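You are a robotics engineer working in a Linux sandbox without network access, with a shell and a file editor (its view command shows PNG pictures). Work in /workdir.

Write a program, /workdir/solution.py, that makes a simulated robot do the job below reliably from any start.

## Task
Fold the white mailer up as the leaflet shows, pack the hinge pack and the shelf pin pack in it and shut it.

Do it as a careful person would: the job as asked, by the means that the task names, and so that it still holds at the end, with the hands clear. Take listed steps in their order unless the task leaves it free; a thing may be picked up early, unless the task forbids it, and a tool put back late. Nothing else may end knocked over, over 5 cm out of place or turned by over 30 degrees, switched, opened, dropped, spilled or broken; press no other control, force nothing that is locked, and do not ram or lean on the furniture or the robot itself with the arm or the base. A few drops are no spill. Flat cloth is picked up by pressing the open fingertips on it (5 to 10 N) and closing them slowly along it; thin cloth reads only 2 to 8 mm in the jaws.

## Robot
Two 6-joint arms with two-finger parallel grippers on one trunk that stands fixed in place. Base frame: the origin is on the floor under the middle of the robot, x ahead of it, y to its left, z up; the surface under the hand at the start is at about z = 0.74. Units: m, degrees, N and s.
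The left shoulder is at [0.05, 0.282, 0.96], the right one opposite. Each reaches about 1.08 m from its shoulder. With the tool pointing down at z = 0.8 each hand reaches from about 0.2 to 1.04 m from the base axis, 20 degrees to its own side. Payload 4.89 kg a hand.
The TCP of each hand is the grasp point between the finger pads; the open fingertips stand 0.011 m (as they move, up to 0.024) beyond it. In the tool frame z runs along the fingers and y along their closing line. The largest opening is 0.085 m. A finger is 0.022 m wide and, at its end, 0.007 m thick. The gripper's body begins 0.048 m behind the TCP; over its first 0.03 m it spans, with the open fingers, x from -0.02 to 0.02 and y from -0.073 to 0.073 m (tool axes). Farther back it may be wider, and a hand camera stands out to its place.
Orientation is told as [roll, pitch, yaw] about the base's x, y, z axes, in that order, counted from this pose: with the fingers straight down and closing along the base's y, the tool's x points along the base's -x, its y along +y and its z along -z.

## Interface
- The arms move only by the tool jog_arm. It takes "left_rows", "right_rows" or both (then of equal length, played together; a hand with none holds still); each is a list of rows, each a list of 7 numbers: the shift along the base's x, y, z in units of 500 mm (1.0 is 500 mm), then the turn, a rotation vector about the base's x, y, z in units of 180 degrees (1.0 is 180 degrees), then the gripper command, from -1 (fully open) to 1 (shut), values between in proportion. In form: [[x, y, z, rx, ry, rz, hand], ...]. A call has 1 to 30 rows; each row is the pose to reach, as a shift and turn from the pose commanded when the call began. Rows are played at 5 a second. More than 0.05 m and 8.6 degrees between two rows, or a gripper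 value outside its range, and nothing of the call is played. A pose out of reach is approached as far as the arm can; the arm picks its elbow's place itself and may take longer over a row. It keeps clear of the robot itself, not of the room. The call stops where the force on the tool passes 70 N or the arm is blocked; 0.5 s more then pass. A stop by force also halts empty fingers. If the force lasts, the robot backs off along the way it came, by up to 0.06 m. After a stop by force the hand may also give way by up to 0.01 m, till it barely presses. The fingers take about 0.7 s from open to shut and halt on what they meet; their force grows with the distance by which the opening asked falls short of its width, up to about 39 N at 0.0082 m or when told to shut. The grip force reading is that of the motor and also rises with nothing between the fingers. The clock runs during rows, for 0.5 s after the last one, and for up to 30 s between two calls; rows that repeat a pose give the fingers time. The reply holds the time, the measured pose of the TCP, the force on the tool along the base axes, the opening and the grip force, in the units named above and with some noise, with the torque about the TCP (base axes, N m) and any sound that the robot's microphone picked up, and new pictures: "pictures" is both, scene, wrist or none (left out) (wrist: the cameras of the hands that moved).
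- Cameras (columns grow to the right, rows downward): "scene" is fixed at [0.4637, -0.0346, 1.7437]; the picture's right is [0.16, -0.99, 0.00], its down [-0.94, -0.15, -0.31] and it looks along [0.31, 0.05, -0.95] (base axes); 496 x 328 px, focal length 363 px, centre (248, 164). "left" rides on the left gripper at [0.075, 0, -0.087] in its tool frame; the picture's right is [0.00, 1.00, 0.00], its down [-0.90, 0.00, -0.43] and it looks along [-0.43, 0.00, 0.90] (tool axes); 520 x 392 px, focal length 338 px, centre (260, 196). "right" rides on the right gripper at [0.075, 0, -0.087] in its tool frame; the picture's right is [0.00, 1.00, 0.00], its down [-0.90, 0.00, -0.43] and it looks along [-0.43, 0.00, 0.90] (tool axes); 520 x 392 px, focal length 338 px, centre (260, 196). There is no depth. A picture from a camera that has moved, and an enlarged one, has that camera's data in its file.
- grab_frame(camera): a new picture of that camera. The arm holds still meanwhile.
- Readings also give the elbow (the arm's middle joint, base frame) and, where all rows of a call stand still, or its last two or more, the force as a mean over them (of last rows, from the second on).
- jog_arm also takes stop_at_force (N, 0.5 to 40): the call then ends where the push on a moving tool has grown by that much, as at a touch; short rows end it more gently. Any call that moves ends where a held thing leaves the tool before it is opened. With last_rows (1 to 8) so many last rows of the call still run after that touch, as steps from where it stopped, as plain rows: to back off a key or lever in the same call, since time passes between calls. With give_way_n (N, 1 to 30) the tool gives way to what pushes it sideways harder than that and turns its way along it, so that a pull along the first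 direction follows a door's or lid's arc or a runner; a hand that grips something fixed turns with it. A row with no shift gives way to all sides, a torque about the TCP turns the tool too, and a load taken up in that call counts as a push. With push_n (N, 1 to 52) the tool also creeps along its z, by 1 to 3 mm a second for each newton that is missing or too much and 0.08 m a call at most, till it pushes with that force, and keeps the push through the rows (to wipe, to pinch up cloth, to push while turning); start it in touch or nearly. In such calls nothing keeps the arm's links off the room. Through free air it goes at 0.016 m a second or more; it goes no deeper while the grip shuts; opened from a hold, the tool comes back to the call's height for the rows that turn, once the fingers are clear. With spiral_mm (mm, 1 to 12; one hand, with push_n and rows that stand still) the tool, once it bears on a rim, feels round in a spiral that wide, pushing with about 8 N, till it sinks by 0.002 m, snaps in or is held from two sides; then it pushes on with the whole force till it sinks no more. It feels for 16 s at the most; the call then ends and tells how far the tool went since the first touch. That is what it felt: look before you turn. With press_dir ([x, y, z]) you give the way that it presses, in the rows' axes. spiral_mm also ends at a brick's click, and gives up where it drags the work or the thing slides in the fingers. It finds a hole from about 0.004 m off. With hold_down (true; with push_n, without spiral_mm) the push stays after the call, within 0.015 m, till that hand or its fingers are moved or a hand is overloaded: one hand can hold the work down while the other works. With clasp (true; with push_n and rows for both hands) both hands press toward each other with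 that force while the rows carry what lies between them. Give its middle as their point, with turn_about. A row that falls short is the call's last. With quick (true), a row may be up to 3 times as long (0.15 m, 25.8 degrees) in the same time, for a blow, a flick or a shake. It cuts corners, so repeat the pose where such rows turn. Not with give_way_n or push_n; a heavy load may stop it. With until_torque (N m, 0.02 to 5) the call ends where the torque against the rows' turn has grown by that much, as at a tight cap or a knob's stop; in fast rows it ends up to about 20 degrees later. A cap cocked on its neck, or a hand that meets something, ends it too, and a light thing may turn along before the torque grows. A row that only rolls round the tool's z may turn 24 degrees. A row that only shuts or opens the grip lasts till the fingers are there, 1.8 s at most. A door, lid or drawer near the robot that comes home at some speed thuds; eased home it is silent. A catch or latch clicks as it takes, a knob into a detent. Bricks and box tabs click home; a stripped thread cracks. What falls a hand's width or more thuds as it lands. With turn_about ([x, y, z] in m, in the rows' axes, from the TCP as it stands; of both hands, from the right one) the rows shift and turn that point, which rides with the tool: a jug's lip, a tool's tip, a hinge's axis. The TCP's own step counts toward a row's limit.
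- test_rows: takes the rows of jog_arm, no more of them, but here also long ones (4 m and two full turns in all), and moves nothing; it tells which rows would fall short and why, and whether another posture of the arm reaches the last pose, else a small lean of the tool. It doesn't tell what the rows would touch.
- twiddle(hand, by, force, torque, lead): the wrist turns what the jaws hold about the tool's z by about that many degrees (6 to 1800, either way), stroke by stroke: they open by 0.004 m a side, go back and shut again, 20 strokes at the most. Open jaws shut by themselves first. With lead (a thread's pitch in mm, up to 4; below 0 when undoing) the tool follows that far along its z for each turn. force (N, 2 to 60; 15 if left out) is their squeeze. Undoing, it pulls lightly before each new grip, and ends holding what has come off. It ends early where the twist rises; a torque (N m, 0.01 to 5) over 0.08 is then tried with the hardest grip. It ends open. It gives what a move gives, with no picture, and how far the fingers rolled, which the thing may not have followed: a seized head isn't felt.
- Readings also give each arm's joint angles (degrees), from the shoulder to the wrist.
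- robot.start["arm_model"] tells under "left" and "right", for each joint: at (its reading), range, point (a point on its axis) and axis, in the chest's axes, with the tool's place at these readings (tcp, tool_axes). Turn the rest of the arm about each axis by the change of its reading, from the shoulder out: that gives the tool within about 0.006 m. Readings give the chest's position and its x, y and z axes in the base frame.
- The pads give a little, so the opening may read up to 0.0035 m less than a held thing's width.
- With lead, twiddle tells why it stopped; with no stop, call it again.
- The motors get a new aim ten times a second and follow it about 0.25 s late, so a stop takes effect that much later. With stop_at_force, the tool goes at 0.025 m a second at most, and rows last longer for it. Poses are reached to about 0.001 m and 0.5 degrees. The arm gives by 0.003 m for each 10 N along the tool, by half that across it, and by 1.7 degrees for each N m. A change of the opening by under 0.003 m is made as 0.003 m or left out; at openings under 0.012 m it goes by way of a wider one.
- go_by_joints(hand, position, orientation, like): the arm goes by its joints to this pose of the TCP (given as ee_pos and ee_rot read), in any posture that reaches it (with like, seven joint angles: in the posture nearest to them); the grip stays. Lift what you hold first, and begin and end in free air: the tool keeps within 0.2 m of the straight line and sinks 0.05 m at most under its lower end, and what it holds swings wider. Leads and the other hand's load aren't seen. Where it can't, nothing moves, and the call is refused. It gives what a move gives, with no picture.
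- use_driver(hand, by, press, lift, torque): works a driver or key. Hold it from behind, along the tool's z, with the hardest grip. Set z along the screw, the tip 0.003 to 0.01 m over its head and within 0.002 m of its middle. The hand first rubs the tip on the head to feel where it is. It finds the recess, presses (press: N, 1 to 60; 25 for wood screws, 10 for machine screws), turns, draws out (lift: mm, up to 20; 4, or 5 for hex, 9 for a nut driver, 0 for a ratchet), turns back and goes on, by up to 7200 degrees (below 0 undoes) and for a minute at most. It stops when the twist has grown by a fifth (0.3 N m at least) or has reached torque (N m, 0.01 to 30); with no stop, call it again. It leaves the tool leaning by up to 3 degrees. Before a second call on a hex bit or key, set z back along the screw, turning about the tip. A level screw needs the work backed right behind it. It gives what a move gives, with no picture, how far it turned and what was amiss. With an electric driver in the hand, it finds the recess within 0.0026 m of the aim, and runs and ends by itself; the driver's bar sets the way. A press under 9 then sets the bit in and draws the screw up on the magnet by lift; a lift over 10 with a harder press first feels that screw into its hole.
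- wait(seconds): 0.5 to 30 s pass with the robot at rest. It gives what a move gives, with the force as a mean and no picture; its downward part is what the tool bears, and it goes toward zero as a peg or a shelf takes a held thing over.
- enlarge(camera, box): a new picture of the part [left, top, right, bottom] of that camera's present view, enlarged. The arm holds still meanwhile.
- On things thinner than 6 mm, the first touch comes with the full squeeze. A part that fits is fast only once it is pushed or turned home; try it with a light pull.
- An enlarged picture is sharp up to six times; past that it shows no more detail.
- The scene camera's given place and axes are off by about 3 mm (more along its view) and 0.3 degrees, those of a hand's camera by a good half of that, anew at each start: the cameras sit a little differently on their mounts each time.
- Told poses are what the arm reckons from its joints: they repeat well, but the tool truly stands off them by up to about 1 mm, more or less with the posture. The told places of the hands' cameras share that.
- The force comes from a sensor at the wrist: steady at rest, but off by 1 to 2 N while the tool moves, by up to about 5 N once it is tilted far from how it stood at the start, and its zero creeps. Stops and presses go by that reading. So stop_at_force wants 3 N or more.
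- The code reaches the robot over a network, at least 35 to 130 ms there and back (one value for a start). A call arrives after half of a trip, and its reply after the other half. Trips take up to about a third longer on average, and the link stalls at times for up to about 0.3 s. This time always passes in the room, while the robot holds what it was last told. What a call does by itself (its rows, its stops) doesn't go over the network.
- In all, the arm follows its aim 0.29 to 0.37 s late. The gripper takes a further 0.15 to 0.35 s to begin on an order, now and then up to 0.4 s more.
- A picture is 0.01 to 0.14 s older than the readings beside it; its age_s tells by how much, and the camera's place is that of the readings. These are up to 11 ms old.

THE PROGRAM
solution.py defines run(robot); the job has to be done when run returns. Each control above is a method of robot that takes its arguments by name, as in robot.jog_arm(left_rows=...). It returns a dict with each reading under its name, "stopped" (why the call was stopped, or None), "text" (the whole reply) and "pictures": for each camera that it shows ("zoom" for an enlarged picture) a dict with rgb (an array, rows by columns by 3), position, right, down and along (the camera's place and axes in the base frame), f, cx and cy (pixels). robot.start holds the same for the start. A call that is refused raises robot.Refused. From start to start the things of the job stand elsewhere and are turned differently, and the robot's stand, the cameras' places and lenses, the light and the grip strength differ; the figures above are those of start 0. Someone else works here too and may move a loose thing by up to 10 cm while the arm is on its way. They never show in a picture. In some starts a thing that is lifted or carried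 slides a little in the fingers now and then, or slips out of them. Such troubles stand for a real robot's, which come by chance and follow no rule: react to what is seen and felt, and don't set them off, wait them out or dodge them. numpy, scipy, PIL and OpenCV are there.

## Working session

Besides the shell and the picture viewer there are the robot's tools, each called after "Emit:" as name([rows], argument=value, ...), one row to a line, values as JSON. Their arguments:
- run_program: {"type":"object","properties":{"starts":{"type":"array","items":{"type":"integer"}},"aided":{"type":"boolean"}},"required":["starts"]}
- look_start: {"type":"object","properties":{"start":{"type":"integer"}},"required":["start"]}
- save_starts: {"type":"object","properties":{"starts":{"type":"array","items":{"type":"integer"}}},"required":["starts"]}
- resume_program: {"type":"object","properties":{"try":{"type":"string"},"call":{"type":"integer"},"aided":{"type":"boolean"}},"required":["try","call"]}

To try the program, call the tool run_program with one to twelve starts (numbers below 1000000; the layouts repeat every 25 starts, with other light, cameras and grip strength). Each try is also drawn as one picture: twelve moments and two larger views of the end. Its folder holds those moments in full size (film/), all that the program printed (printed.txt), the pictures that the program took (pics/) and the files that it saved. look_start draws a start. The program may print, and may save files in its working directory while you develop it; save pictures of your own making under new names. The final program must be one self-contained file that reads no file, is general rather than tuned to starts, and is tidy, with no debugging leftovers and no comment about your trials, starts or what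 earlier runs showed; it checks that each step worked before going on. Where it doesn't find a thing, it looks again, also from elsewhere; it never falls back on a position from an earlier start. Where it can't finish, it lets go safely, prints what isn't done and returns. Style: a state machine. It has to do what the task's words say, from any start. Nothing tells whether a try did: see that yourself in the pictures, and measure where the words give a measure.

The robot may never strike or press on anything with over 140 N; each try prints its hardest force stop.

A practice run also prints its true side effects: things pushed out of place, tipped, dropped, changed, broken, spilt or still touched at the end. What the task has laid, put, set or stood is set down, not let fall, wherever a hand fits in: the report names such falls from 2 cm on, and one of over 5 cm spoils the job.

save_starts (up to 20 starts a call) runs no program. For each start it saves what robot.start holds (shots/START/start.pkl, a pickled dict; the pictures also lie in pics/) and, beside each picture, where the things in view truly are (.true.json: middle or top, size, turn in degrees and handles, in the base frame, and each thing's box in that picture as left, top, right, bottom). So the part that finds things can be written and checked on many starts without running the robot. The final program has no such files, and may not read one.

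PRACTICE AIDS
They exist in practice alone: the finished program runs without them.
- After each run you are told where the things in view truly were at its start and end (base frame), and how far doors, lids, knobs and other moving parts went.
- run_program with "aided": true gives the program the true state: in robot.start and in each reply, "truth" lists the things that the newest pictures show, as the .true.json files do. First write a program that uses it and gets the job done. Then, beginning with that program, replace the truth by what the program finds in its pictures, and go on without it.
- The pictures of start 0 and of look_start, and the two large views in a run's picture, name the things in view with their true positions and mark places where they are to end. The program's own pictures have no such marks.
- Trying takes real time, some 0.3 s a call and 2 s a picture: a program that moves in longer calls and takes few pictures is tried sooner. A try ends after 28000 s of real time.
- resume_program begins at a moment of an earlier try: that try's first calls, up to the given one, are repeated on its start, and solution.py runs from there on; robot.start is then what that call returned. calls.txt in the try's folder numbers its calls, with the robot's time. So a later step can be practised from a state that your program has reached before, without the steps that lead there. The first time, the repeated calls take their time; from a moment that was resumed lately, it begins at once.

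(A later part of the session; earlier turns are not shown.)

Emit:
run_program(starts=[2038,2040,2042,2043,2045,2047,2049])

```text
start 2038: the program ran to its end; ended at 585 s after 270 calls; force stops 0; side effects: none; picture: runs/090_start2038/film.png
truly, at the start (base frame, m): white mailer middle [0.737, 0.029, 0.741], turned -81.0 degrees; hinge pack middle [0.849, 0.255, 0.749], turned 135.0 degrees; white mailer inside top [0.741, 0.03, 0.743], turned -81.0 degrees; shelf pin pack middle [0.965, -0.186, 0.749], turned 160.0 degrees; white mailer left inner wall middle [0.709, 0.211, 0.741], turned to 0.0 degrees (shut 90.0, open 0.0); white mailer left wall top middle [0.714, 0.182, 0.741], turned to -0.0 degrees (shut 90.0, open 0.0); white mailer right front ear middle [0.679, -0.099, 0.741], turned to -0.0 degrees (shut 90.0, open 0.0); white mailer right inner wall middle [0.765, -0.153, 0.741], turned to 0.0 degrees (shut 90.0, open 0.0); white mailer left outer wall middle [0.718, 0.152, 0.741], turned to -0.0 degrees (shut 90.0, open 0.0); white mailer right wall top middle [0.761, -0.124, 0.741], turned to -0.0 degrees (shut 90.0, open 0.0); white mailer left back ear middle [0.795, 0.156, 0.741], turned to 0.0 degrees (shut 90.0, open 0.0); white mailer left front ear middle [0.644, 0.133, 0.741], turned to -0.0 degrees (shut 90.0, open 0.0); white mailer right outer wall middle [0.756, -0.095, 0.741], turned to -0.0 degrees (shut 90.0, open 0.0); white mailer left lid wing middle [0.874, 0.157, 0.741], turned to 0.0 degrees (shut 90.0, open 0.0); white mailer right back ear middle [0.831, -0.075, 0.741], turned to 0.0 degrees (shut 90.0, open 0.0); white mailer front wall middle [0.66, 0.017, 0.741], turned to 0.0 degrees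 (shut 90.0, open 0.0)
truly, at the end (base frame, m): white mailer middle [0.693, 0.001, 0.741], turned -92.0 degrees; shelf pin pack middle [0.695, -0.026, 0.752], turned 178.0 degrees; white mailer right wall top middle [0.69, -0.094, 0.795], turned to 90.4 degrees (shut 90.0, open 0.0); white mailer lid middle [0.693, 0.001, 0.793], turned to 91.0 degrees (shut 90.0, open 0.0); white mailer right lid wing middle [0.691, -0.084, 0.774], turned to 95.7 degrees (shut 90.0, open 0.0); white mailer right inner wall middle [0.69, -0.09, 0.769], turned to 88.8 degrees (shut 90.0, open 0.0); white mailer right outer wall middle [0.69, -0.097, 0.768], turned to 89.5 degrees (shut 90.0, open 0.0); white mailer left wall top middle [0.696, 0.097, 0.794], turned to 93.5 degrees (shut 90.0, open 0.0); white mailer front wall middle [0.641, 0.003, 0.768], turned to 89.2 degrees (shut 90.0, open 0.0); white mailer tuck flap middle [0.644, 0.003, 0.768], turned to 88.6 degrees (shut 90.0, open 0.0); white mailer left front ear middle [0.666, 0.097, 0.767], turned to 89.4 degrees (shut 90.0, open 0.0); white mailer back wall middle [0.744, 0.0, 0.768], turned to 91.3 degrees (shut 90.0, open 0.0); white mailer left lid wing middle [0.696, 0.087, 0.774], turned to 95.3 degrees (shut 90.0, open 0.0); white mailer left inner wall middle [0.695, 0.093, 0.768], turned to 85.7 degrees (shut 90.0, open 0.0); white mailer left outer wall middle [0.696, 0.1, 0.768], turned to 89.5 degrees (shut 90.0, open 0.0)
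truly, parts that move: white mailer left inner wall turns from 90 (shut) to 0 (open) degrees: 0 at the start, 0 to 108.8 on the way, 85.7 at the end; white mailer left wall top turns from 90 (shut) to 0 (open) degrees: -0 at the start, -0 to 98.8 on the way, 93.5 at the end; white mailer right front ear turns from 90 (shut) to 0 (open) degrees: -0 at the start, -33.2 to 163.8 on the way, 89.4 at the end; white mailer right inner wall turns from 90 (shut) to 0 (open) degrees: 0 at the start, 0 to 110 on the way, 88.8 at the end; white mailer left outer wall turns from 90 (shut) to 0 (open) degrees: -0 at the start, -0 to 90.5 on the way, 89.5 at the end; white mailer right wall top turns from 90 (shut) to 0 (open) degrees: -0 at the start, -0 to 98.7 on the way, 90.4 at the end; white mailer left back ear turns from 90 (shut) to 0 (open) degrees: 0 at the start, -6.5 to 159.9 on the way, 89.4 at the end; white mailer left front ear turns from 90 (shut) to 0 (open) degrees: -0 at the start, -33.2 to 166.1 on the way, 89.4 at the end
In "pack", the shelf pin pack is not between the fingers.
The mailer is folded, packed and shut.

start 2040: the program ran to its end; ended at 605 s after 324 calls; force stops 0; side effects: none; picture: runs/090_start2040/film.png
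truly, at the start (base frame, m): white mailer middle [0.747, 0.05, 0.741], turned -68.0 degrees; hinge pack middle [0.897, 0.259, 0.749], turned 141.0 degrees; white mailer inside top [0.75, 0.052, 0.743], turned -68.0 degrees; shelf pin pack middle [0.906, -0.256, 0.749], turned 106.0 degrees
truly, at the end (base frame, m): white mailer middle [0.696, -0.001, 0.741], turned -94.0 degrees; hinge pack middle [0.702, 0.029, 0.752], turned 176.0 degrees; white mailer right wall top middle [0.69, -0.096, 0.794], turned to 91.9 degrees (shut 90.0, open 0.0); white mailer lid middle [0.697, -0.001, 0.792], turned to 91.0 degrees (shut 90.0, open 0.0); white mailer right lid wing middle [0.691, -0.086, 0.773], turned to 95.1 degrees (shut 90.0, open 0.0); white mailer right inner wall middle [0.69, -0.093, 0.769], turned to 87.3 degrees (shut 90.0, open 0.0); white mailer right outer wall middle [0.689, -0.1, 0.768], turned to 89.5 degrees (shut 90.0, open 0.0); white mailer left wall top middle [0.703, 0.094, 0.794], turned to 93.8 degrees (shut 90.0, open 0.0); white mailer front wall middle [0.645, 0.002, 0.768], turned to 89.1 degrees (shut 90.0, open 0.0); white mailer tuck flap middle [0.648, 0.002, 0.767], turned to 88.5 degrees (shut 90.0, open 0.0); white mailer left front ear middle [0.674, 0.096, 0.767], turned to 89.4 degrees (shut 90.0, open 0.0); white mailer back wall middle [0.747, -0.005, 0.768], turned to 91.3 degrees (shut 90.0, open 0.0); white mailer left lid wing middle [0.703, 0.084, 0.773], turned to 95.0 degrees (shut 90.0, open 0.0); white mailer left inner wall middle [0.703, 0.09, 0.768], turned to 85.4 degrees (shut 90.0, open 0.0); white mailer left outer wall middle [0.704, 0.097, 0.768], turned to 89.5 degrees (shut 90.0, open 0.0)
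truly, parts that move: white mailer left inner wall turns from 90 (shut) to 0 (open) degrees: 0 at the start, 0 to 109 on the way, 85.4 at the end; white mailer left wall top turns from 90 (shut) to 0 (open) degrees: -0 at the start, -0 to 98.4 on the way, 93.8 at the end; white mailer left back ear turns from 90 (shut) to 0 (open) degrees: 0 at the start, -5.9 to 159.7 on the way, 89.4 at the end; white mailer left outer wall turns from 90 (shut) to 0 (open) degrees: -0 at the start, -0 to 90.5 on the way, 89.5 at the end; white mailer left lid wing turns from 90 (shut) to 0 (open) degrees: 0 at the start, 0 to 162.3 on the way, 95 at the end; white mailer left front ear turns from 90 (shut) to 0 (open) degrees: -0 at the start, -27.9 to 166.1 on the way, 89.4 at the end; white mailer right inner wall turns from 90 (shut) to 0 (open) degrees: 0 at the start, 0 to 109.2 on the way, 87.3 at the end; white mailer right wall top turns from 90 (shut) to 0 (open) degrees: -0 at the start, -0 to 98.1 on the way, 91.9 at the end
In "make_room", the fingers met something beside the shelf pin pack.
In "make_room", the hinge pack is not between the fingers.
In "make_room", the shelf pin pack is not between the fingers.
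In "pack", the hinge pack is not between the fingers.
The mailer is folded, packed and shut.

start 2042: the program ran to its end; ended at 524 s after 252 calls; force stops 0; side effects: none; picture: runs/090_start2042/film.png
truly, at the start (base frame, m): white mailer middle [0.797, 0.054, 0.741], turned -101.0 degrees; hinge pack middle [0.812, 0.342, 0.749], turned 94.0 degrees; white mailer inside top [0.801, 0.054, 0.743], turned -101.0 degrees; shelf pin pack middle [0.936, -0.173, 0.749], turned -116.0 degrees; white mailer right front ear middle [0.7, -0.046, 0.741], turned to -0.0 degrees (shut 90.0, open 0.0); white mailer left front ear middle [0.744, 0.184, 0.741], turned to -0.0 degrees (shut 90.0, open 0.0); white mailer right inner wall middle [0.762, -0.126, 0.741], turned to 0.0 degrees (shut 90.0, open 0.0); white mailer right wall top middle [0.768, -0.098, 0.741], turned to -0.0 degrees (shut 90.0, open 0.0); white mailer right outer wall middle [0.773, -0.068, 0.741], turned to -0.0 degrees (shut 90.0, open 0.0); white mailer left inner wall middle [0.832, 0.235, 0.741], turned to 0.0 degrees (shut 90.0, open 0.0); white mailer left wall top middle [0.826, 0.206, 0.741], turned to -0.0 degrees (shut 90.0, open 0.0); white mailer left outer wall middle [0.821, 0.177, 0.741], turned to -0.0 degrees (shut 90.0, open 0.0)
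truly, at the end (base frame, m): white mailer middle [0.74, 0.002, 0.741], turned -89.0 degrees; white mailer right wall top middle [0.742, -0.094, 0.794], turned to 91.8 degrees (shut 90.0, open 0.0); white mailer lid middle [0.741, 0.002, 0.792], turned to 91.3 degrees (shut 90.0, open 0.0); white mailer right lid wing middle [0.743, -0.084, 0.773], turned to 93.5 degrees (shut 90.0, open 0.0); white mailer right inner wall middle [0.742, -0.09, 0.769], turned to 87.4 degrees (shut 90.0, open 0.0); white mailer right outer wall middle [0.742, -0.097, 0.768], turned to 89.5 degrees (shut 90.0, open 0.0); white mailer left wall top middle [0.738, 0.097, 0.794], turned to 93.2 degrees (shut 90.0, open 0.0); white mailer front wall middle [0.688, 0.0, 0.768], turned to 89.1 degrees (shut 90.0, open 0.0); white mailer tuck flap middle [0.691, 0.0, 0.767], turned to 88.2 degrees (shut 90.0, open 0.0); white mailer left front ear middle [0.708, 0.096, 0.767], turned to 89.4 degrees (shut 90.0, open 0.0); white mailer back wall middle [0.791, 0.003, 0.768], turned to 91.4 degrees (shut 90.0, open 0.0); white mailer left lid wing middle [0.739, 0.087, 0.773], turned to 95.4 degrees (shut 90.0, open 0.0); white mailer left inner wall middle [0.738, 0.093, 0.768], turned to 86.0 degrees (shut 90.0, open 0.0); white mailer left outer wall middle [0.738, 0.1, 0.768], turned to 89.5 degrees (shut 90.0, open 0.0)
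truly, parts that move: white mailer right front ear turns from 90 (shut) to 0 (open) degrees: -0 at the start, -28.1 to 164 on the way, 89.4 at the end; white mailer left front ear turns from 90 (shut) to 0 (open) degrees: -0 at the start, -28.1 to 165 on the way, 89.4 at the end; white mailer right inner wall turns from 90 (shut) to 0 (open) degrees: 0 at the start, 0 to 109.1 on the way, 87.4 at the end; white mailer right wall top turns from 90 (shut) to 0 (open) degrees: -0 at the start, -0 to 97.6 on the way, 91.8 at the end; white mailer right outer wall turns from 90 (shut) to 0 (open) degrees: -0 at the start, -0 to 90.5 on the way, 89.5 at the end; white mailer left inner wall turns from 90 (shut) to 0 (open) degrees: 0 at the start, 0 to 108.6 on the way, 86 at the end; white mailer left wall top turns from 90 (shut) to 0 (open) degrees: -0 at the start, -0 to 98.8 on the way, 93.2 at the end; white mailer left outer wall turns from 90 (shut) to 0 (open) degrees: -0 at the start, -0 to 90.5 on the way, 89.5 at the end
The mailer is folded, packed and shut.

start 2043: the program ran to its end; ended at 539 s after 260 calls; force stops 0; side effects: none; picture: runs/090_start2043/film.png
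truly, at the start (base frame, m): white mailer middle [0.702, -0.038, 0.741], turned -103.0 degrees; hinge pack middle [0.733, 0.225, 0.749], turned 97.0 degrees; white mailer inside top [0.706, -0.039, 0.743], turned -103.0 degrees; shelf pin pack middle [0.804, -0.248, 0.749], turned 54.0 degrees; white mailer right inner wall middle [0.661, -0.217, 0.741], turned to 0.0 degrees (shut 90.0, open 0.0); white mailer left front ear middle [0.654, 0.094, 0.741], turned to -0.0 degrees (shut 90.0, open 0.0); white mailer right wall top middle [0.668, -0.189, 0.741], turned to -0.0 degrees (shut 90.0, open 0.0); white mailer right outer wall middle [0.674, -0.16, 0.741], turned to -0.0 degrees (shut 90.0, open 0.0); white mailer right front ear middle [0.601, -0.135, 0.741], turned to -0.0 degrees (shut 90.0, open 0.0); white mailer left inner wall middle [0.744, 0.141, 0.741], turned to 0.0 degrees (shut 90.0, open 0.0); white mailer left wall top middle [0.737, 0.113, 0.741], turned to -0.0 degrees (shut 90.0, open 0.0); white mailer right back ear middle [0.751, -0.169, 0.741], turned to 0.0 degrees (shut 90.0, open 0.0); white mailer left outer wall middle [0.731, 0.084, 0.741], turned to -0.0 degrees (shut 90.0, open 0.0); white mailer front wall middle [0.627, -0.02, 0.741], turned to 0.0 degrees (shut 90.0, open 0.0); white mailer right lid wing middle [0.83, -0.176, 0.741], turned to 0.0 degrees (shut 90.0, open 0.0); white mailer left back ear middle [0.803, 0.059, 0.741], turned to 0.0 degrees (shut 90.0, open 0.0)
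truly, at the end (base frame, m): white mailer middle [0.596, -0.002, 0.741], turned -90.0 degrees; white mailer right wall top middle [0.596, -0.097, 0.795], turned to 85.6 degrees (shut 90.0, open 0.0); white mailer lid middle [0.597, -0.002, 0.792], turned to 91.3 degrees (shut 90.0, open 0.0); white mailer right lid wing middle [0.596, -0.088, 0.773], turned to 93.6 degrees (shut 90.0, open 0.0); white mailer right inner wall middle [0.596, -0.094, 0.769], turned to 93.6 degrees (shut 90.0, open 0.0); white mailer right outer wall middle [0.596, -0.101, 0.768], turned to 89.5 degrees (shut 90.0, open 0.0); white mailer left wall top middle [0.597, 0.093, 0.795], turned to 89.6 degrees (shut 90.0, open 0.0); white mailer front wall middle [0.544, -0.002, 0.768], turned to 89.1 degrees (shut 90.0, open 0.0); white mailer tuck flap middle [0.547, -0.002, 0.767], turned to 88.2 degrees (shut 90.0, open 0.0); white mailer left front ear middle [0.567, 0.093, 0.767], turned to 89.4 degrees (shut 90.0, open 0.0); white mailer back wall middle [0.647, -0.002, 0.768], turned to 91.3 degrees (shut 90.0, open 0.0); white mailer left lid wing middle [0.597, 0.082, 0.773], turned to 97.1 degrees (shut 90.0, open 0.0); white mailer left inner wall middle [0.597, 0.089, 0.769], turned to 89.6 degrees (shut 90.0, open 0.0); white mailer left outer wall middle [0.597, 0.096, 0.768], turned to 89.5 degrees (shut 90.0, open 0.0)
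truly, parts that move: white mailer right inner wall turns from 90 (shut) to 0 (open) degrees: 0 at the start, 0 to 109.9 on the way, 93.6 at the end; white mailer left front ear turns from 90 (shut) to 0 (open) degrees: -0 at the start, -37.5 to 165.4 on the way, 89.4 at the end; white mailer right wall top turns from 90 (shut) to 0 (open) degrees: -0 at the start, -0 to 98.9 on the way, 85.6 at the end; white mailer right outer wall turns from 90 (shut) to 0 (open) degrees: -0 at the start, -0 to 90.5 on the way, 89.5 at the end; white mailer right front ear turns from 90 (shut) to 0 (open) degrees: -0 at the start, -37.5 to 162.4 on the way, 89.4 at the end; white mailer left inner wall turns from 90 (shut) to 0 (open) degrees: 0 at the start, 0 to 110 on the way, 89.6 at the end; white mailer left wall top turns from 90 (shut) to 0 (open) degrees: -0 at the start, -0 to 99.2 on the way, 89.6 at the end; white mailer right back ear turns from 90 (shut) to 0 (open) degrees: 0 at the start, -6.6 to 163 on the way, 89.4 at the end
The mailer is folded, packed and shut.

start 2045: the program ran to its end; ended at 549 s after 266 calls; force stops 0; side effects: none; picture: runs/090_start2045/film.png
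truly, at the start (base frame, m): white mailer middle [0.761, 0.031, 0.741], turned -66.0 degrees; hinge pack middle [0.664, 0.257, 0.749], turned 173.0 degrees; white mailer inside top [0.765, 0.032, 0.743], turned -66.0 degrees; shelf pin pack middle [0.754, -0.288, 0.749], turned -93.0 degrees; white mailer left inner wall middle [0.686, 0.199, 0.741], turned to 0.0 degrees (shut 90.0, open 0.0); white mailer right front ear middle [0.739, -0.107, 0.741], turned to -0.0 degrees (shut 90.0, open 0.0); white mailer front wall middle [0.69, -0.001, 0.741], turned to 0.0 degrees (shut 90.0, open 0.0); white mailer left wall top middle [0.698, 0.172, 0.741], turned to -0.0 degrees (shut 90.0, open 0.0); white mailer left front ear middle [0.643, 0.107, 0.741], turned to -0.0 degrees (shut 90.0, open 0.0); white mailer left outer wall middle [0.71, 0.145, 0.741], turned to -0.0 degrees (shut 90.0, open 0.0); white mailer right outer wall middle [0.812, -0.083, 0.741], turned to -0.0 degrees (shut 90.0, open 0.0); white mailer left back ear middle [0.783, 0.169, 0.741], turned to 0.0 degrees (shut 90.0, open 0.0); white mailer right wall top middle [0.824, -0.111, 0.741], turned to -0.0 degrees (shut 90.0, open 0.0); white mailer right inner wall middle [0.836, -0.137, 0.741], turned to 0.0 degrees (shut 90.0, open 0.0)
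truly, at the end (base frame, m): white mailer middle [0.646, 0.003, 0.741], turned -90.0 degrees; white mailer right wall top middle [0.646, -0.092, 0.794], turned to 92.0 degrees (shut 90.0, open 0.0); white mailer lid middle [0.646, 0.003, 0.792], turned to 91.3 degrees (shut 90.0, open 0.0); white mailer right lid wing middle [0.646, -0.082, 0.773], turned to 95.3 degrees (shut 90.0, open 0.0); white mailer right inner wall middle [0.646, -0.088, 0.769], turned to 87.3 degrees (shut 90.0, open 0.0); white mailer right outer wall middle [0.646, -0.095, 0.768], turned to 89.5 degrees (shut 90.0, open 0.0); white mailer left wall top middle [0.646, 0.099, 0.794], turned to 92.2 degrees (shut 90.0, open 0.0); white mailer front wall middle [0.594, 0.003, 0.768], turned to 89.2 degrees (shut 90.0, open 0.0); white mailer tuck flap middle [0.597, 0.003, 0.767], turned to 88.2 degrees (shut 90.0, open 0.0); white mailer left front ear middle [0.616, 0.098, 0.767], turned to 89.4 degrees (shut 90.0, open 0.0); white mailer back wall middle [0.697, 0.003, 0.768], turned to 91.3 degrees (shut 90.0, open 0.0); white mailer left lid wing middle [0.647, 0.088, 0.773], turned to 96.0 degrees (shut 90.0, open 0.0); white mailer left inner wall middle [0.646, 0.095, 0.769], turned to 87.0 degrees (shut 90.0, open 0.0); white mailer left outer wall middle [0.646, 0.102, 0.768], turned to 89.5 degrees (shut 90.0, open 0.0)
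truly, parts that move: white mailer left inner wall turns from 90 (shut) to 0 (open) degrees: 0 at the start, 0 to 109.5 on the way, 87 at the end; white mailer right front ear turns from 90 (shut) to 0 (open) degrees: -0 at the start, -34.8 to 165.1 on the way, 89.4 at the end; white mailer front wall turns from 90 (shut) to 0 (open) degrees: 0 at the start, -2.1 to 148.5 on the way, 89.2 at the end; white mailer left wall top turns from 90 (shut) to 0 (open) degrees: -0 at the start, -0 to 98.3 on the way, 92.2 at the end; white mailer left front ear turns from 90 (shut) to 0 (open) degrees: -0 at the start, -34.8 to 160.6 on the way, 89.4 at the end; white mailer left outer wall turns from 90 (shut) to 0 (open) degrees: -0 at the start, -0 to 90.5 on the way, 89.5 at the end; white mailer right outer wall turns from 90 (shut) to 0 (open) degrees: -0 at the start, -0 to 90.5 on the way, 89.5 at the end; white mailer left back ear turns from 90 (shut) to 0 (open) degrees: 0 at the start, -6.8 to 165.5 on the way, 89.4 at the end
The mailer is folded, packed and shut.

start 2047: the program ran to its end; ended at 550 s after 260 calls; force stops 0; side effects: none; picture: runs/090_start2047/film.png
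truly, at the start (base frame, m): white mailer middle [0.695, 0.056, 0.741], turned -125.0 degrees; hinge pack middle [0.874, 0.194, 0.749], turned -83.0 degrees; white mailer inside top [0.698, 0.053, 0.743], turned -125.0 degrees; shelf pin pack middle [0.823, -0.276, 0.749], turned -94.0 degrees; white mailer left front ear middle [0.699, 0.196, 0.741], turned to -0.0 degrees (shut 90.0, open 0.0); white mailer front wall middle [0.631, 0.1, 0.741], turned to 0.0 degrees (shut 90.0, open 0.0); white mailer left outer wall middle [0.766, 0.158, 0.741], turned to -0.0 degrees (shut 90.0, open 0.0); white mailer left wall top middle [0.783, 0.183, 0.741], turned to -0.0 degrees (shut 90.0, open 0.0); white mailer left inner wall middle [0.8, 0.207, 0.741], turned to 0.0 degrees (shut 90.0, open 0.0); white mailer right inner wall middle [0.59, -0.095, 0.741], turned to 0.0 degrees (shut 90.0, open 0.0); white mailer right wall top middle [0.607, -0.072, 0.741], turned to 0.0 degrees (shut 90.0, open 0.0); white mailer right back ear middle [0.691, -0.084, 0.741], turned to 0.0 degrees (shut 90.0, open 0.0); white mailer right lid wing middle [0.762, -0.12, 0.741], turned to 0.0 degrees (shut 90.0, open 0.0); white mailer right outer wall middle [0.624, -0.047, 0.741], turned to -0.0 degrees (shut 90.0, open 0.0); white mailer left back ear middle [0.825, 0.108, 0.741], turned to 0.0 degrees (shut 90.0, open 0.0); white mailer right front ear middle [0.565, 0.003, 0.741], turned to -0.0 degrees (shut 90.0, open 0.0)
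truly, at the end (base frame, m): white mailer middle [0.643, 0.003, 0.741], turned -88.0 degrees; hinge pack middle [0.646, 0.033, 0.752], turned 2.0 degrees; white mailer right wall top middle [0.646, -0.092, 0.794], turned to 91.2 degrees (shut 90.0, open 0.0); white mailer lid middle [0.643, 0.003, 0.792], turned to 91.3 degrees (shut 90.0, open 0.0); white mailer right lid wing middle [0.647, -0.082, 0.773], turned to 94.2 degrees (shut 90.0, open 0.0); white mailer right inner wall middle [0.646, -0.088, 0.769], turned to 88.0 degrees (shut 90.0, open 0.0); white mailer right outer wall middle [0.647, -0.095, 0.768], turned to 89.5 degrees (shut 90.0, open 0.0); white mailer left wall top middle [0.64, 0.098, 0.794], turned to 92.3 degrees (shut 90.0, open 0.0); white mailer front wall middle [0.591, 0.001, 0.768], turned to 89.2 degrees (shut 90.0, open 0.0); white mailer tuck flap middle [0.594, 0.001, 0.767], turned to 88.2 degrees (shut 90.0, open 0.0); white mailer left front ear middle [0.61, 0.097, 0.767], turned to 89.4 degrees (shut 90.0, open 0.0); white mailer back wall middle [0.694, 0.005, 0.768], turned to 91.3 degrees (shut 90.0, open 0.0); white mailer left lid wing middle [0.64, 0.088, 0.773], turned to 96.7 degrees (shut 90.0, open 0.0); white mailer left inner wall middle [0.64, 0.094, 0.769], turned to 86.9 degrees (shut 90.0, open 0.0); white mailer left outer wall middle [0.639, 0.102, 0.768], turned to 89.5 degrees (shut 90.0, open 0.0); white mailer left back ear middle [0.668, 0.099, 0.766], turned to 89.4 degrees (shut 90.0, open 0.0)
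truly, parts that move: white mailer left front ear turns from 90 (shut) to 0 (open) degrees: -0 at the start, -31.9 to 164.5 on the way, 89.4 at the end; white mailer front wall turns from 90 (shut) to 0 (open) degrees: 0 at the start, -2.1 to 147.8 on the way, 89.2 at the end; white mailer left outer wall turns from 90 (shut) to 0 (open) degrees: -0 at the start, -0 to 90.5 on the way, 89.5 at the end; white mailer left wall top turns from 90 (shut) to 0 (open) degrees: -0 at the start, -0 to 99 on the way, 92.3 at the end; white mailer left inner wall turns from 90 (shut) to 0 (open) degrees: 0 at the start, 0 to 109.1 on the way, 86.9 at the end; white mailer right inner wall turns from 90 (shut) to 0 (open) degrees: 0 at the start, 0 to 109 on the way, 88 at the end; white mailer right wall top turns from 90 (shut) to 0 (open) degrees: 0 at the start, 0 to 98.6 on the way, 91.2 at the end; white mailer right back ear turns from 90 (shut) to 0 (open) degrees: 0 at the start, -6.6 to 158.2 on the way, 89.4 at the end
The mailer is folded, packed and shut.

start 2049: the program ran to its end; ended at 550 s after 252 calls; force stops 0; side effects: none; picture: runs/090_start2049/film.png
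truly, at the start (base frame, m): white mailer middle [0.68, 0.054, 0.741], turned 164.0 degrees; hinge pack middle [0.68, 0.289, 0.749], turned 98.0 degrees; white mailer inside top [0.679, 0.051, 0.743], turned 164.0 degrees; shelf pin pack middle [0.642, -0.316, 0.749], turned 135.0 degrees; white mailer tuck flap middle [0.616, -0.164, 0.741], turned to -0.0 degrees (shut 90.0, open 0.0); white mailer left lid wing middle [0.738, -0.124, 0.741], turned to 0.0 degrees (shut 90.0, open 0.0); white mailer lid middle [0.637, -0.094, 0.741], turned to -0.0 degrees (shut 90.0, open 0.0); white mailer left back ear middle [0.771, -0.052, 0.741], turned to 0.0 degrees (shut 90.0, open 0.0); white mailer back wall middle [0.658, -0.021, 0.741], turned to -0.0 degrees (shut 90.0, open 0.0); white mailer right lid wing middle [0.535, -0.065, 0.741], turned to 0.0 degrees (shut 90.0, open 0.0); white mailer left outer wall middle [0.8, 0.02, 0.741], turned to -0.0 degrees (shut 90.0, open 0.0); white mailer left wall top middle [0.828, 0.011, 0.741], turned to -0.0 degrees (shut 90.0, open 0.0); white mailer right back ear middle [0.546, 0.014, 0.741], turned to 0.0 degrees (shut 90.0, open 0.0); white mailer left inner wall middle [0.856, 0.003, 0.741], turned to -0.0 degrees (shut 90.0, open 0.0); white mailer right front ear middle [0.589, 0.161, 0.741], turned to -0.0 degrees (shut 90.0, open 0.0); white mailer front wall middle [0.701, 0.129, 0.741], turned to 0.0 degrees (shut 90.0, open 0.0)
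truly, at the end (base frame, m): white mailer middle [0.592, -0.013, 0.741], turned -92.0 degrees; white mailer right wall top middle [0.589, -0.108, 0.795], turned to 89.4 degrees (shut 90.0, open 0.0); white mailer lid middle [0.593, -0.013, 0.792], turned to 91.4 degrees (shut 90.0, open 0.0); white mailer right lid wing middle [0.59, -0.098, 0.773], turned to 94.7 degrees (shut 90.0, open 0.0); white mailer right inner wall middle [0.589, -0.104, 0.769], turned to 89.9 degrees (shut 90.0, open 0.0); white mailer right outer wall middle [0.589, -0.111, 0.768], turned to 89.5 degrees (shut 90.0, open 0.0); white mailer left wall top middle [0.596, 0.082, 0.795], turned to 87.8 degrees (shut 90.0, open 0.0); white mailer front wall middle [0.541, -0.011, 0.768], turned to 89.2 degrees (shut 90.0, open 0.0); white mailer tuck flap middle [0.544, -0.011, 0.767], turned to 88.1 degrees (shut 90.0, open 0.0); white mailer left front ear middle [0.566, 0.083, 0.767], turned to 89.4 degrees (shut 90.0, open 0.0); white mailer back wall middle [0.643, -0.015, 0.768], turned to 91.3 degrees (shut 90.0, open 0.0); white mailer left lid wing middle [0.596, 0.072, 0.773], turned to 96.3 degrees (shut 90.0, open 0.0); white mailer left inner wall middle [0.596, 0.078, 0.769], turned to 91.4 degrees (shut 90.0, open 0.0); white mailer left outer wall middle [0.596, 0.085, 0.768], turned to 89.5 degrees (shut 90.0, open 0.0)
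truly, parts that move: white mailer tuck flap turns from 90 (shut) to 0 (open) degrees: -0 at the start, -5.7 to 117 on the way, 88.1 at the end; white mailer left lid wing turns from 90 (shut) to 0 (open) degrees: 0 at the start, 0 to 165.6 on the way, 96.3 at the end; white mailer lid turns from 90 (shut) to 0 (open) degrees: -0 at the start, -28.7 to 91.4 on the way, 91.4 at the end; white mailer left back ear turns from 90 (shut) to 0 (open) degrees: 0 at the start, -6.8 to 160.5 on the way, 89.4 at the end; white mailer back wall turns from 90 (shut) to 0 (open) degrees: -0 at the start, -0 to 137.9 on the way, 91.3 at the end; white mailer right lid wing turns from 90 (shut) to 0 (open) degrees: 0 at the start, 0 to 162 on the way, 94.7 at the end; white mailer left outer wall turns from 90 (shut) to 0 (open) degrees: -0 at the start, -0 to 90.5 on the way, 89.5 at the end; white mailer left wall top turns from 90 (shut) to 0 (open) degrees: -0 at the start, -0 to 98.9 on the way, 87.8 at the end
The mailer is folded, packed and shut.
```

```bash
cd /workdir; cat endm.py; ls runs/089_start2031/pics | tail -30; sed -n 438,500p src_v4/e_job.py
```

```text
import sys,glob,os
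from PIL import Image, ImageDraw
# for each try: the look with both packs in (before the flaps), the look before shutting, and the last look
ds=[d for p in sys.argv[1:] for d in sorted(glob.glob(f'/workdir/runs/{p}_start*'))]
box=(130,20,400,260); w,h=box[2]-box[0],box[3]-box[1]; cols=2
M=Image.new('RGB',(w*3*cols,h*((len(ds)+cols-1)//cols)))
for k,d in enumerate(ds):
    fs=sorted(glob.glob(d+'/pics/*_right.png'))
    for j,f in enumerate((fs[-5],fs[-2],fs[-1])):
        im=Image.open(f).convert('RGB').crop(box); dr=ImageDraw.Draw(im); dr.rectangle((0,0,90,11),fill=0); dr.text((1,0),d.split('start')[-1]+' '+os.path.basename(f)[:3],fill=(255,255,0))
        M.paste(im,(((k%cols)*3+j)*w,(k//cols)*h))
M.save('/workdir/pics/end.png')
224_left.json
224_left.png
237_left.json
237_left.png
238_right.json
238_right.png
243_right.json
243_right.png
245_right.json
245_right.png
258_left.json
258_left.png
259_right.json
259_right.png
271_left.json
271_left.png
272_right.json
272_right.png
285_left.json
285_left.png
286_right.json
286_right.png
300_left.json
300_left.png
301_right.json
301_right.png
314_left.json
314_left.png
315_right.json
315_right.png
    def pack(self):
        arms, mailer = self.arms, self.inspect()
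        for name, half in zip(PACKS, SIDES):
            extent = extent_in_box(self.views, name, mailer)
            if extent is not None:
                if name in self.packed and abs(extent[:, 0]).max() < 72:
                    continue
                self.begin(f'shifting the {name} in the box')
                half = 1 if extent[:, 0].mean() > 0 else -1
                draw_pack(arms, half, extent.mean(0))
                self.packed[name] = half
                return self.pack
            self.packed.pop(name, None)
            if name not in self.packs:
                self.begin('finding the packs', 16)
                self.seek_pack(name)
                return self.pack
            y = self.packs[name].foot[1]
            s = -1 if y > mailer.y else 1
            short_of_room = s * (np.clip(y + 290 * s, -200, 200) - mailer.y)
            if short_of_room > 15 or not self.settled():
                self.slide_box(mailer.y + s * max(short_of_room, 0))
                return self.pack
            self.begin(f'packing the {name}', 12)
            if not self.grasp_for(s, self.packs[name], any_way=False):
                self.move_aside(name)
                return self.pack
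            tilt, width = self.pick(s, name, any_way=False)
            half = -half if half in self.packed.values() else half
            place = PACK_PLACE * (half, 1, 1)
            arms.work_at(mailer.origin() + RZ(mailer.yaw) @ place, mailer.yaw)
            tip, axes, *_ = self.grip(tilt)
            beside = 170 * s - place[0]
            clear_of_the_wing = to(tip + (arms.pose(s)[0][0], -12, 25), axes)
            self.carry(s, name, width,
                       [clear_of_the_wing, to(tip + (beside + 25 * s, -12, 25)), to(tip + (beside, -12, 70))])
            self.carry(s, name, width, [to(tip + (0, -5, 70)), to(tip + (0, 0, 60))])
            self.set_down(s, name, tilt, width)
            self.packed[name] = half
            return self.pack
        return self.flaps

    def flaps(self):
        arms, mailer = self.arms, self.inspect()
        lid = mailer.get('back wall') + mailer.get('lid') - 90
        for s in (1, -1):
            name = f'{SIDES[s]} lid wing'
            if mailer.get(name) < 86:
                self.begin(f'folding the {name}', folds={name: 95})
                self.hold_front_wall(-s)
                fold_wing(arms, s, lid)
                leave_front_wall(arms, -s)
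                return self.flaps
        if mailer.get('tuck flap') < 50:
            self.begin('folding the tuck flap', folds={'tuck flap': 63})
            self.hold_front_wall(1)
            fold_tuck_flap(arms, lid, mailer.get('tuck flap'))
            leave_front_wall(arms, 1)
            return self.flaps
        return self.shut

    def shut(self):
        lid = self.inspect().get('lid')
```

```bash
cd /workdir && python3 endm.py 089 && cp pics/end.png pics/end089.png && python3 endm.py 090 && cp pics/end.png pics/end090.png; md5sum solution.py runs/090_start2049/solution.py; grep -h . runs/08[69]_start*/printed.txt runs/090_start*/printed.txt | sort | uniq -c; grep -l '^In' runs/08[69]_start*/printed.txt runs/090_start*/printed.txt
```

```text
e60eba598297f7822ea55d91641f7396  solution.py
e60eba598297f7822ea55d91641f7396  runs/090_start2049/solution.py
      1 In "make_room", the fingers met something beside the shelf pin pack.
      1 In "make_room", the hinge pack is not between the fingers.
      1 In "make_room", the shelf pin pack is not between the fingers.
      2 In "pack", the hinge pack is no longer where it was.
      2 In "pack", the hinge pack is not between the fingers.
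      1 In "pack", the shelf pin pack is not between the fingers.
     26 The mailer is folded, packed and shut.
runs/086_start2001/printed.txt
runs/089_start2031/printed.txt
runs/090_start2038/printed.txt
runs/090_start2040/printed.txt
```

View /workdir/pics/end089.png

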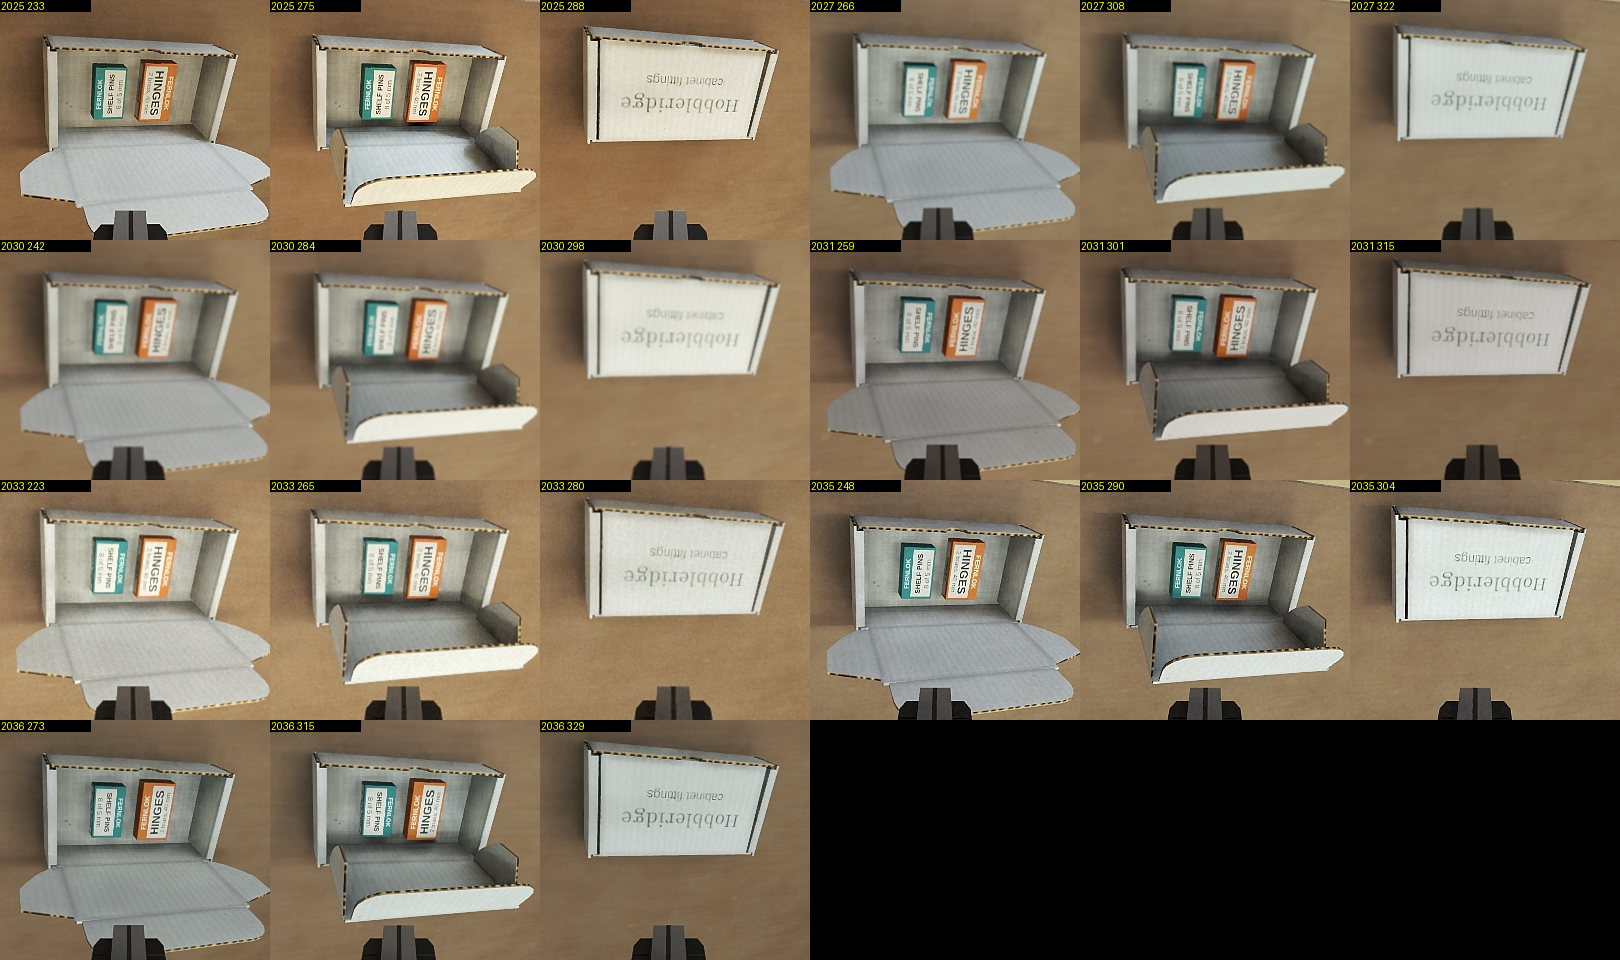

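View /workdir/pics/end090.png

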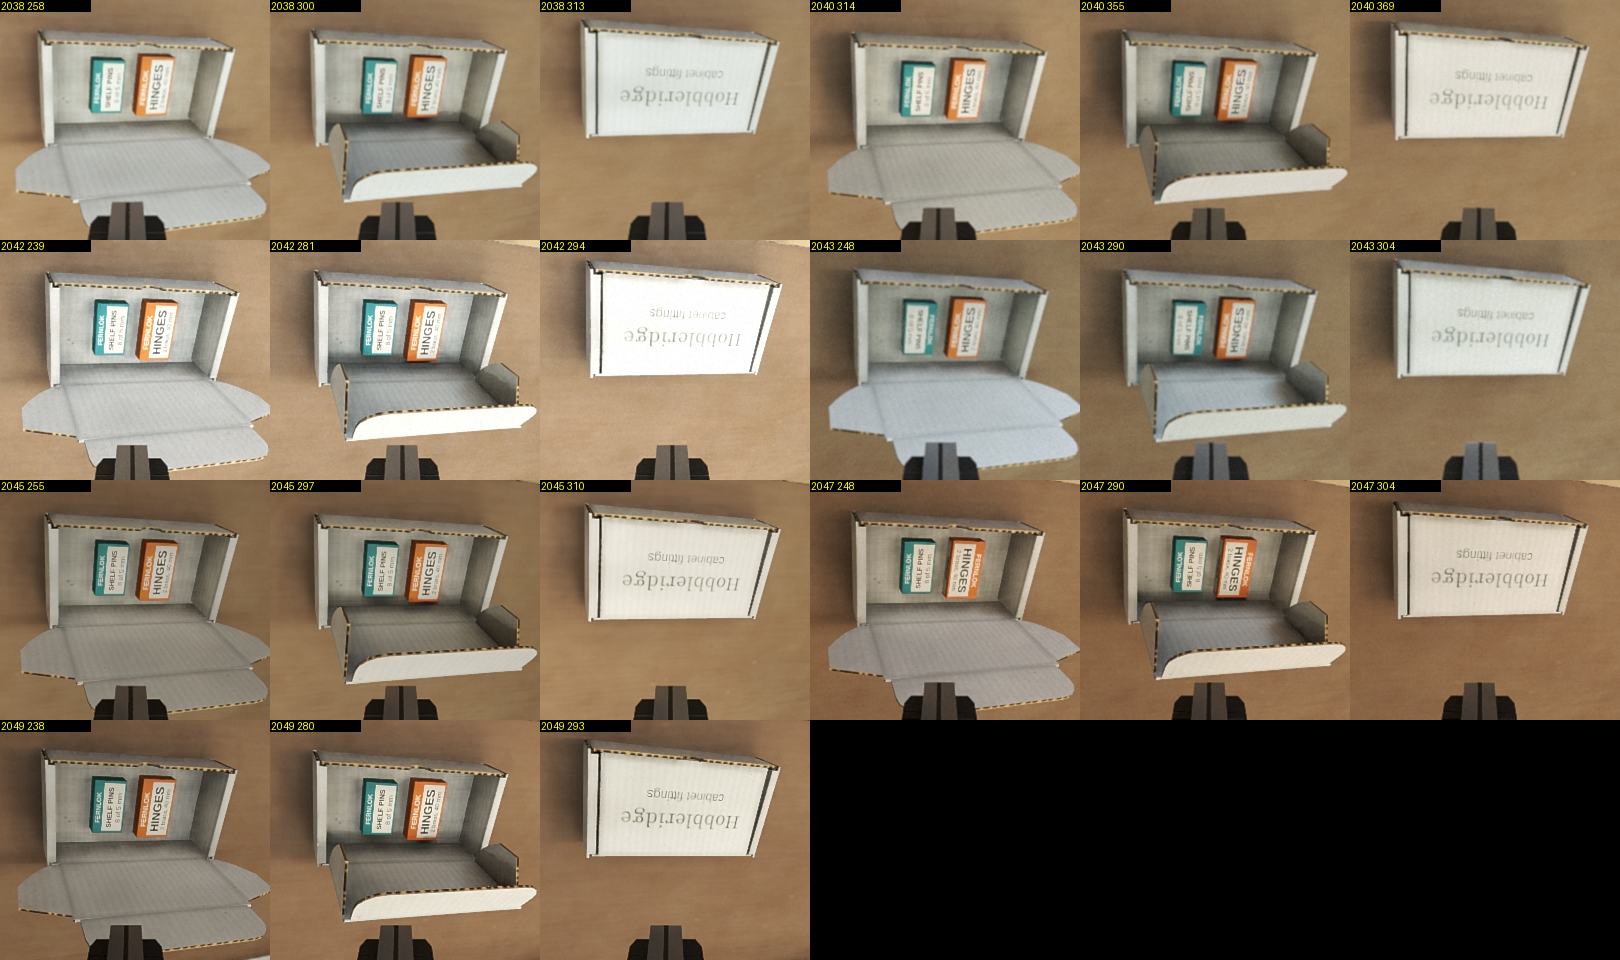

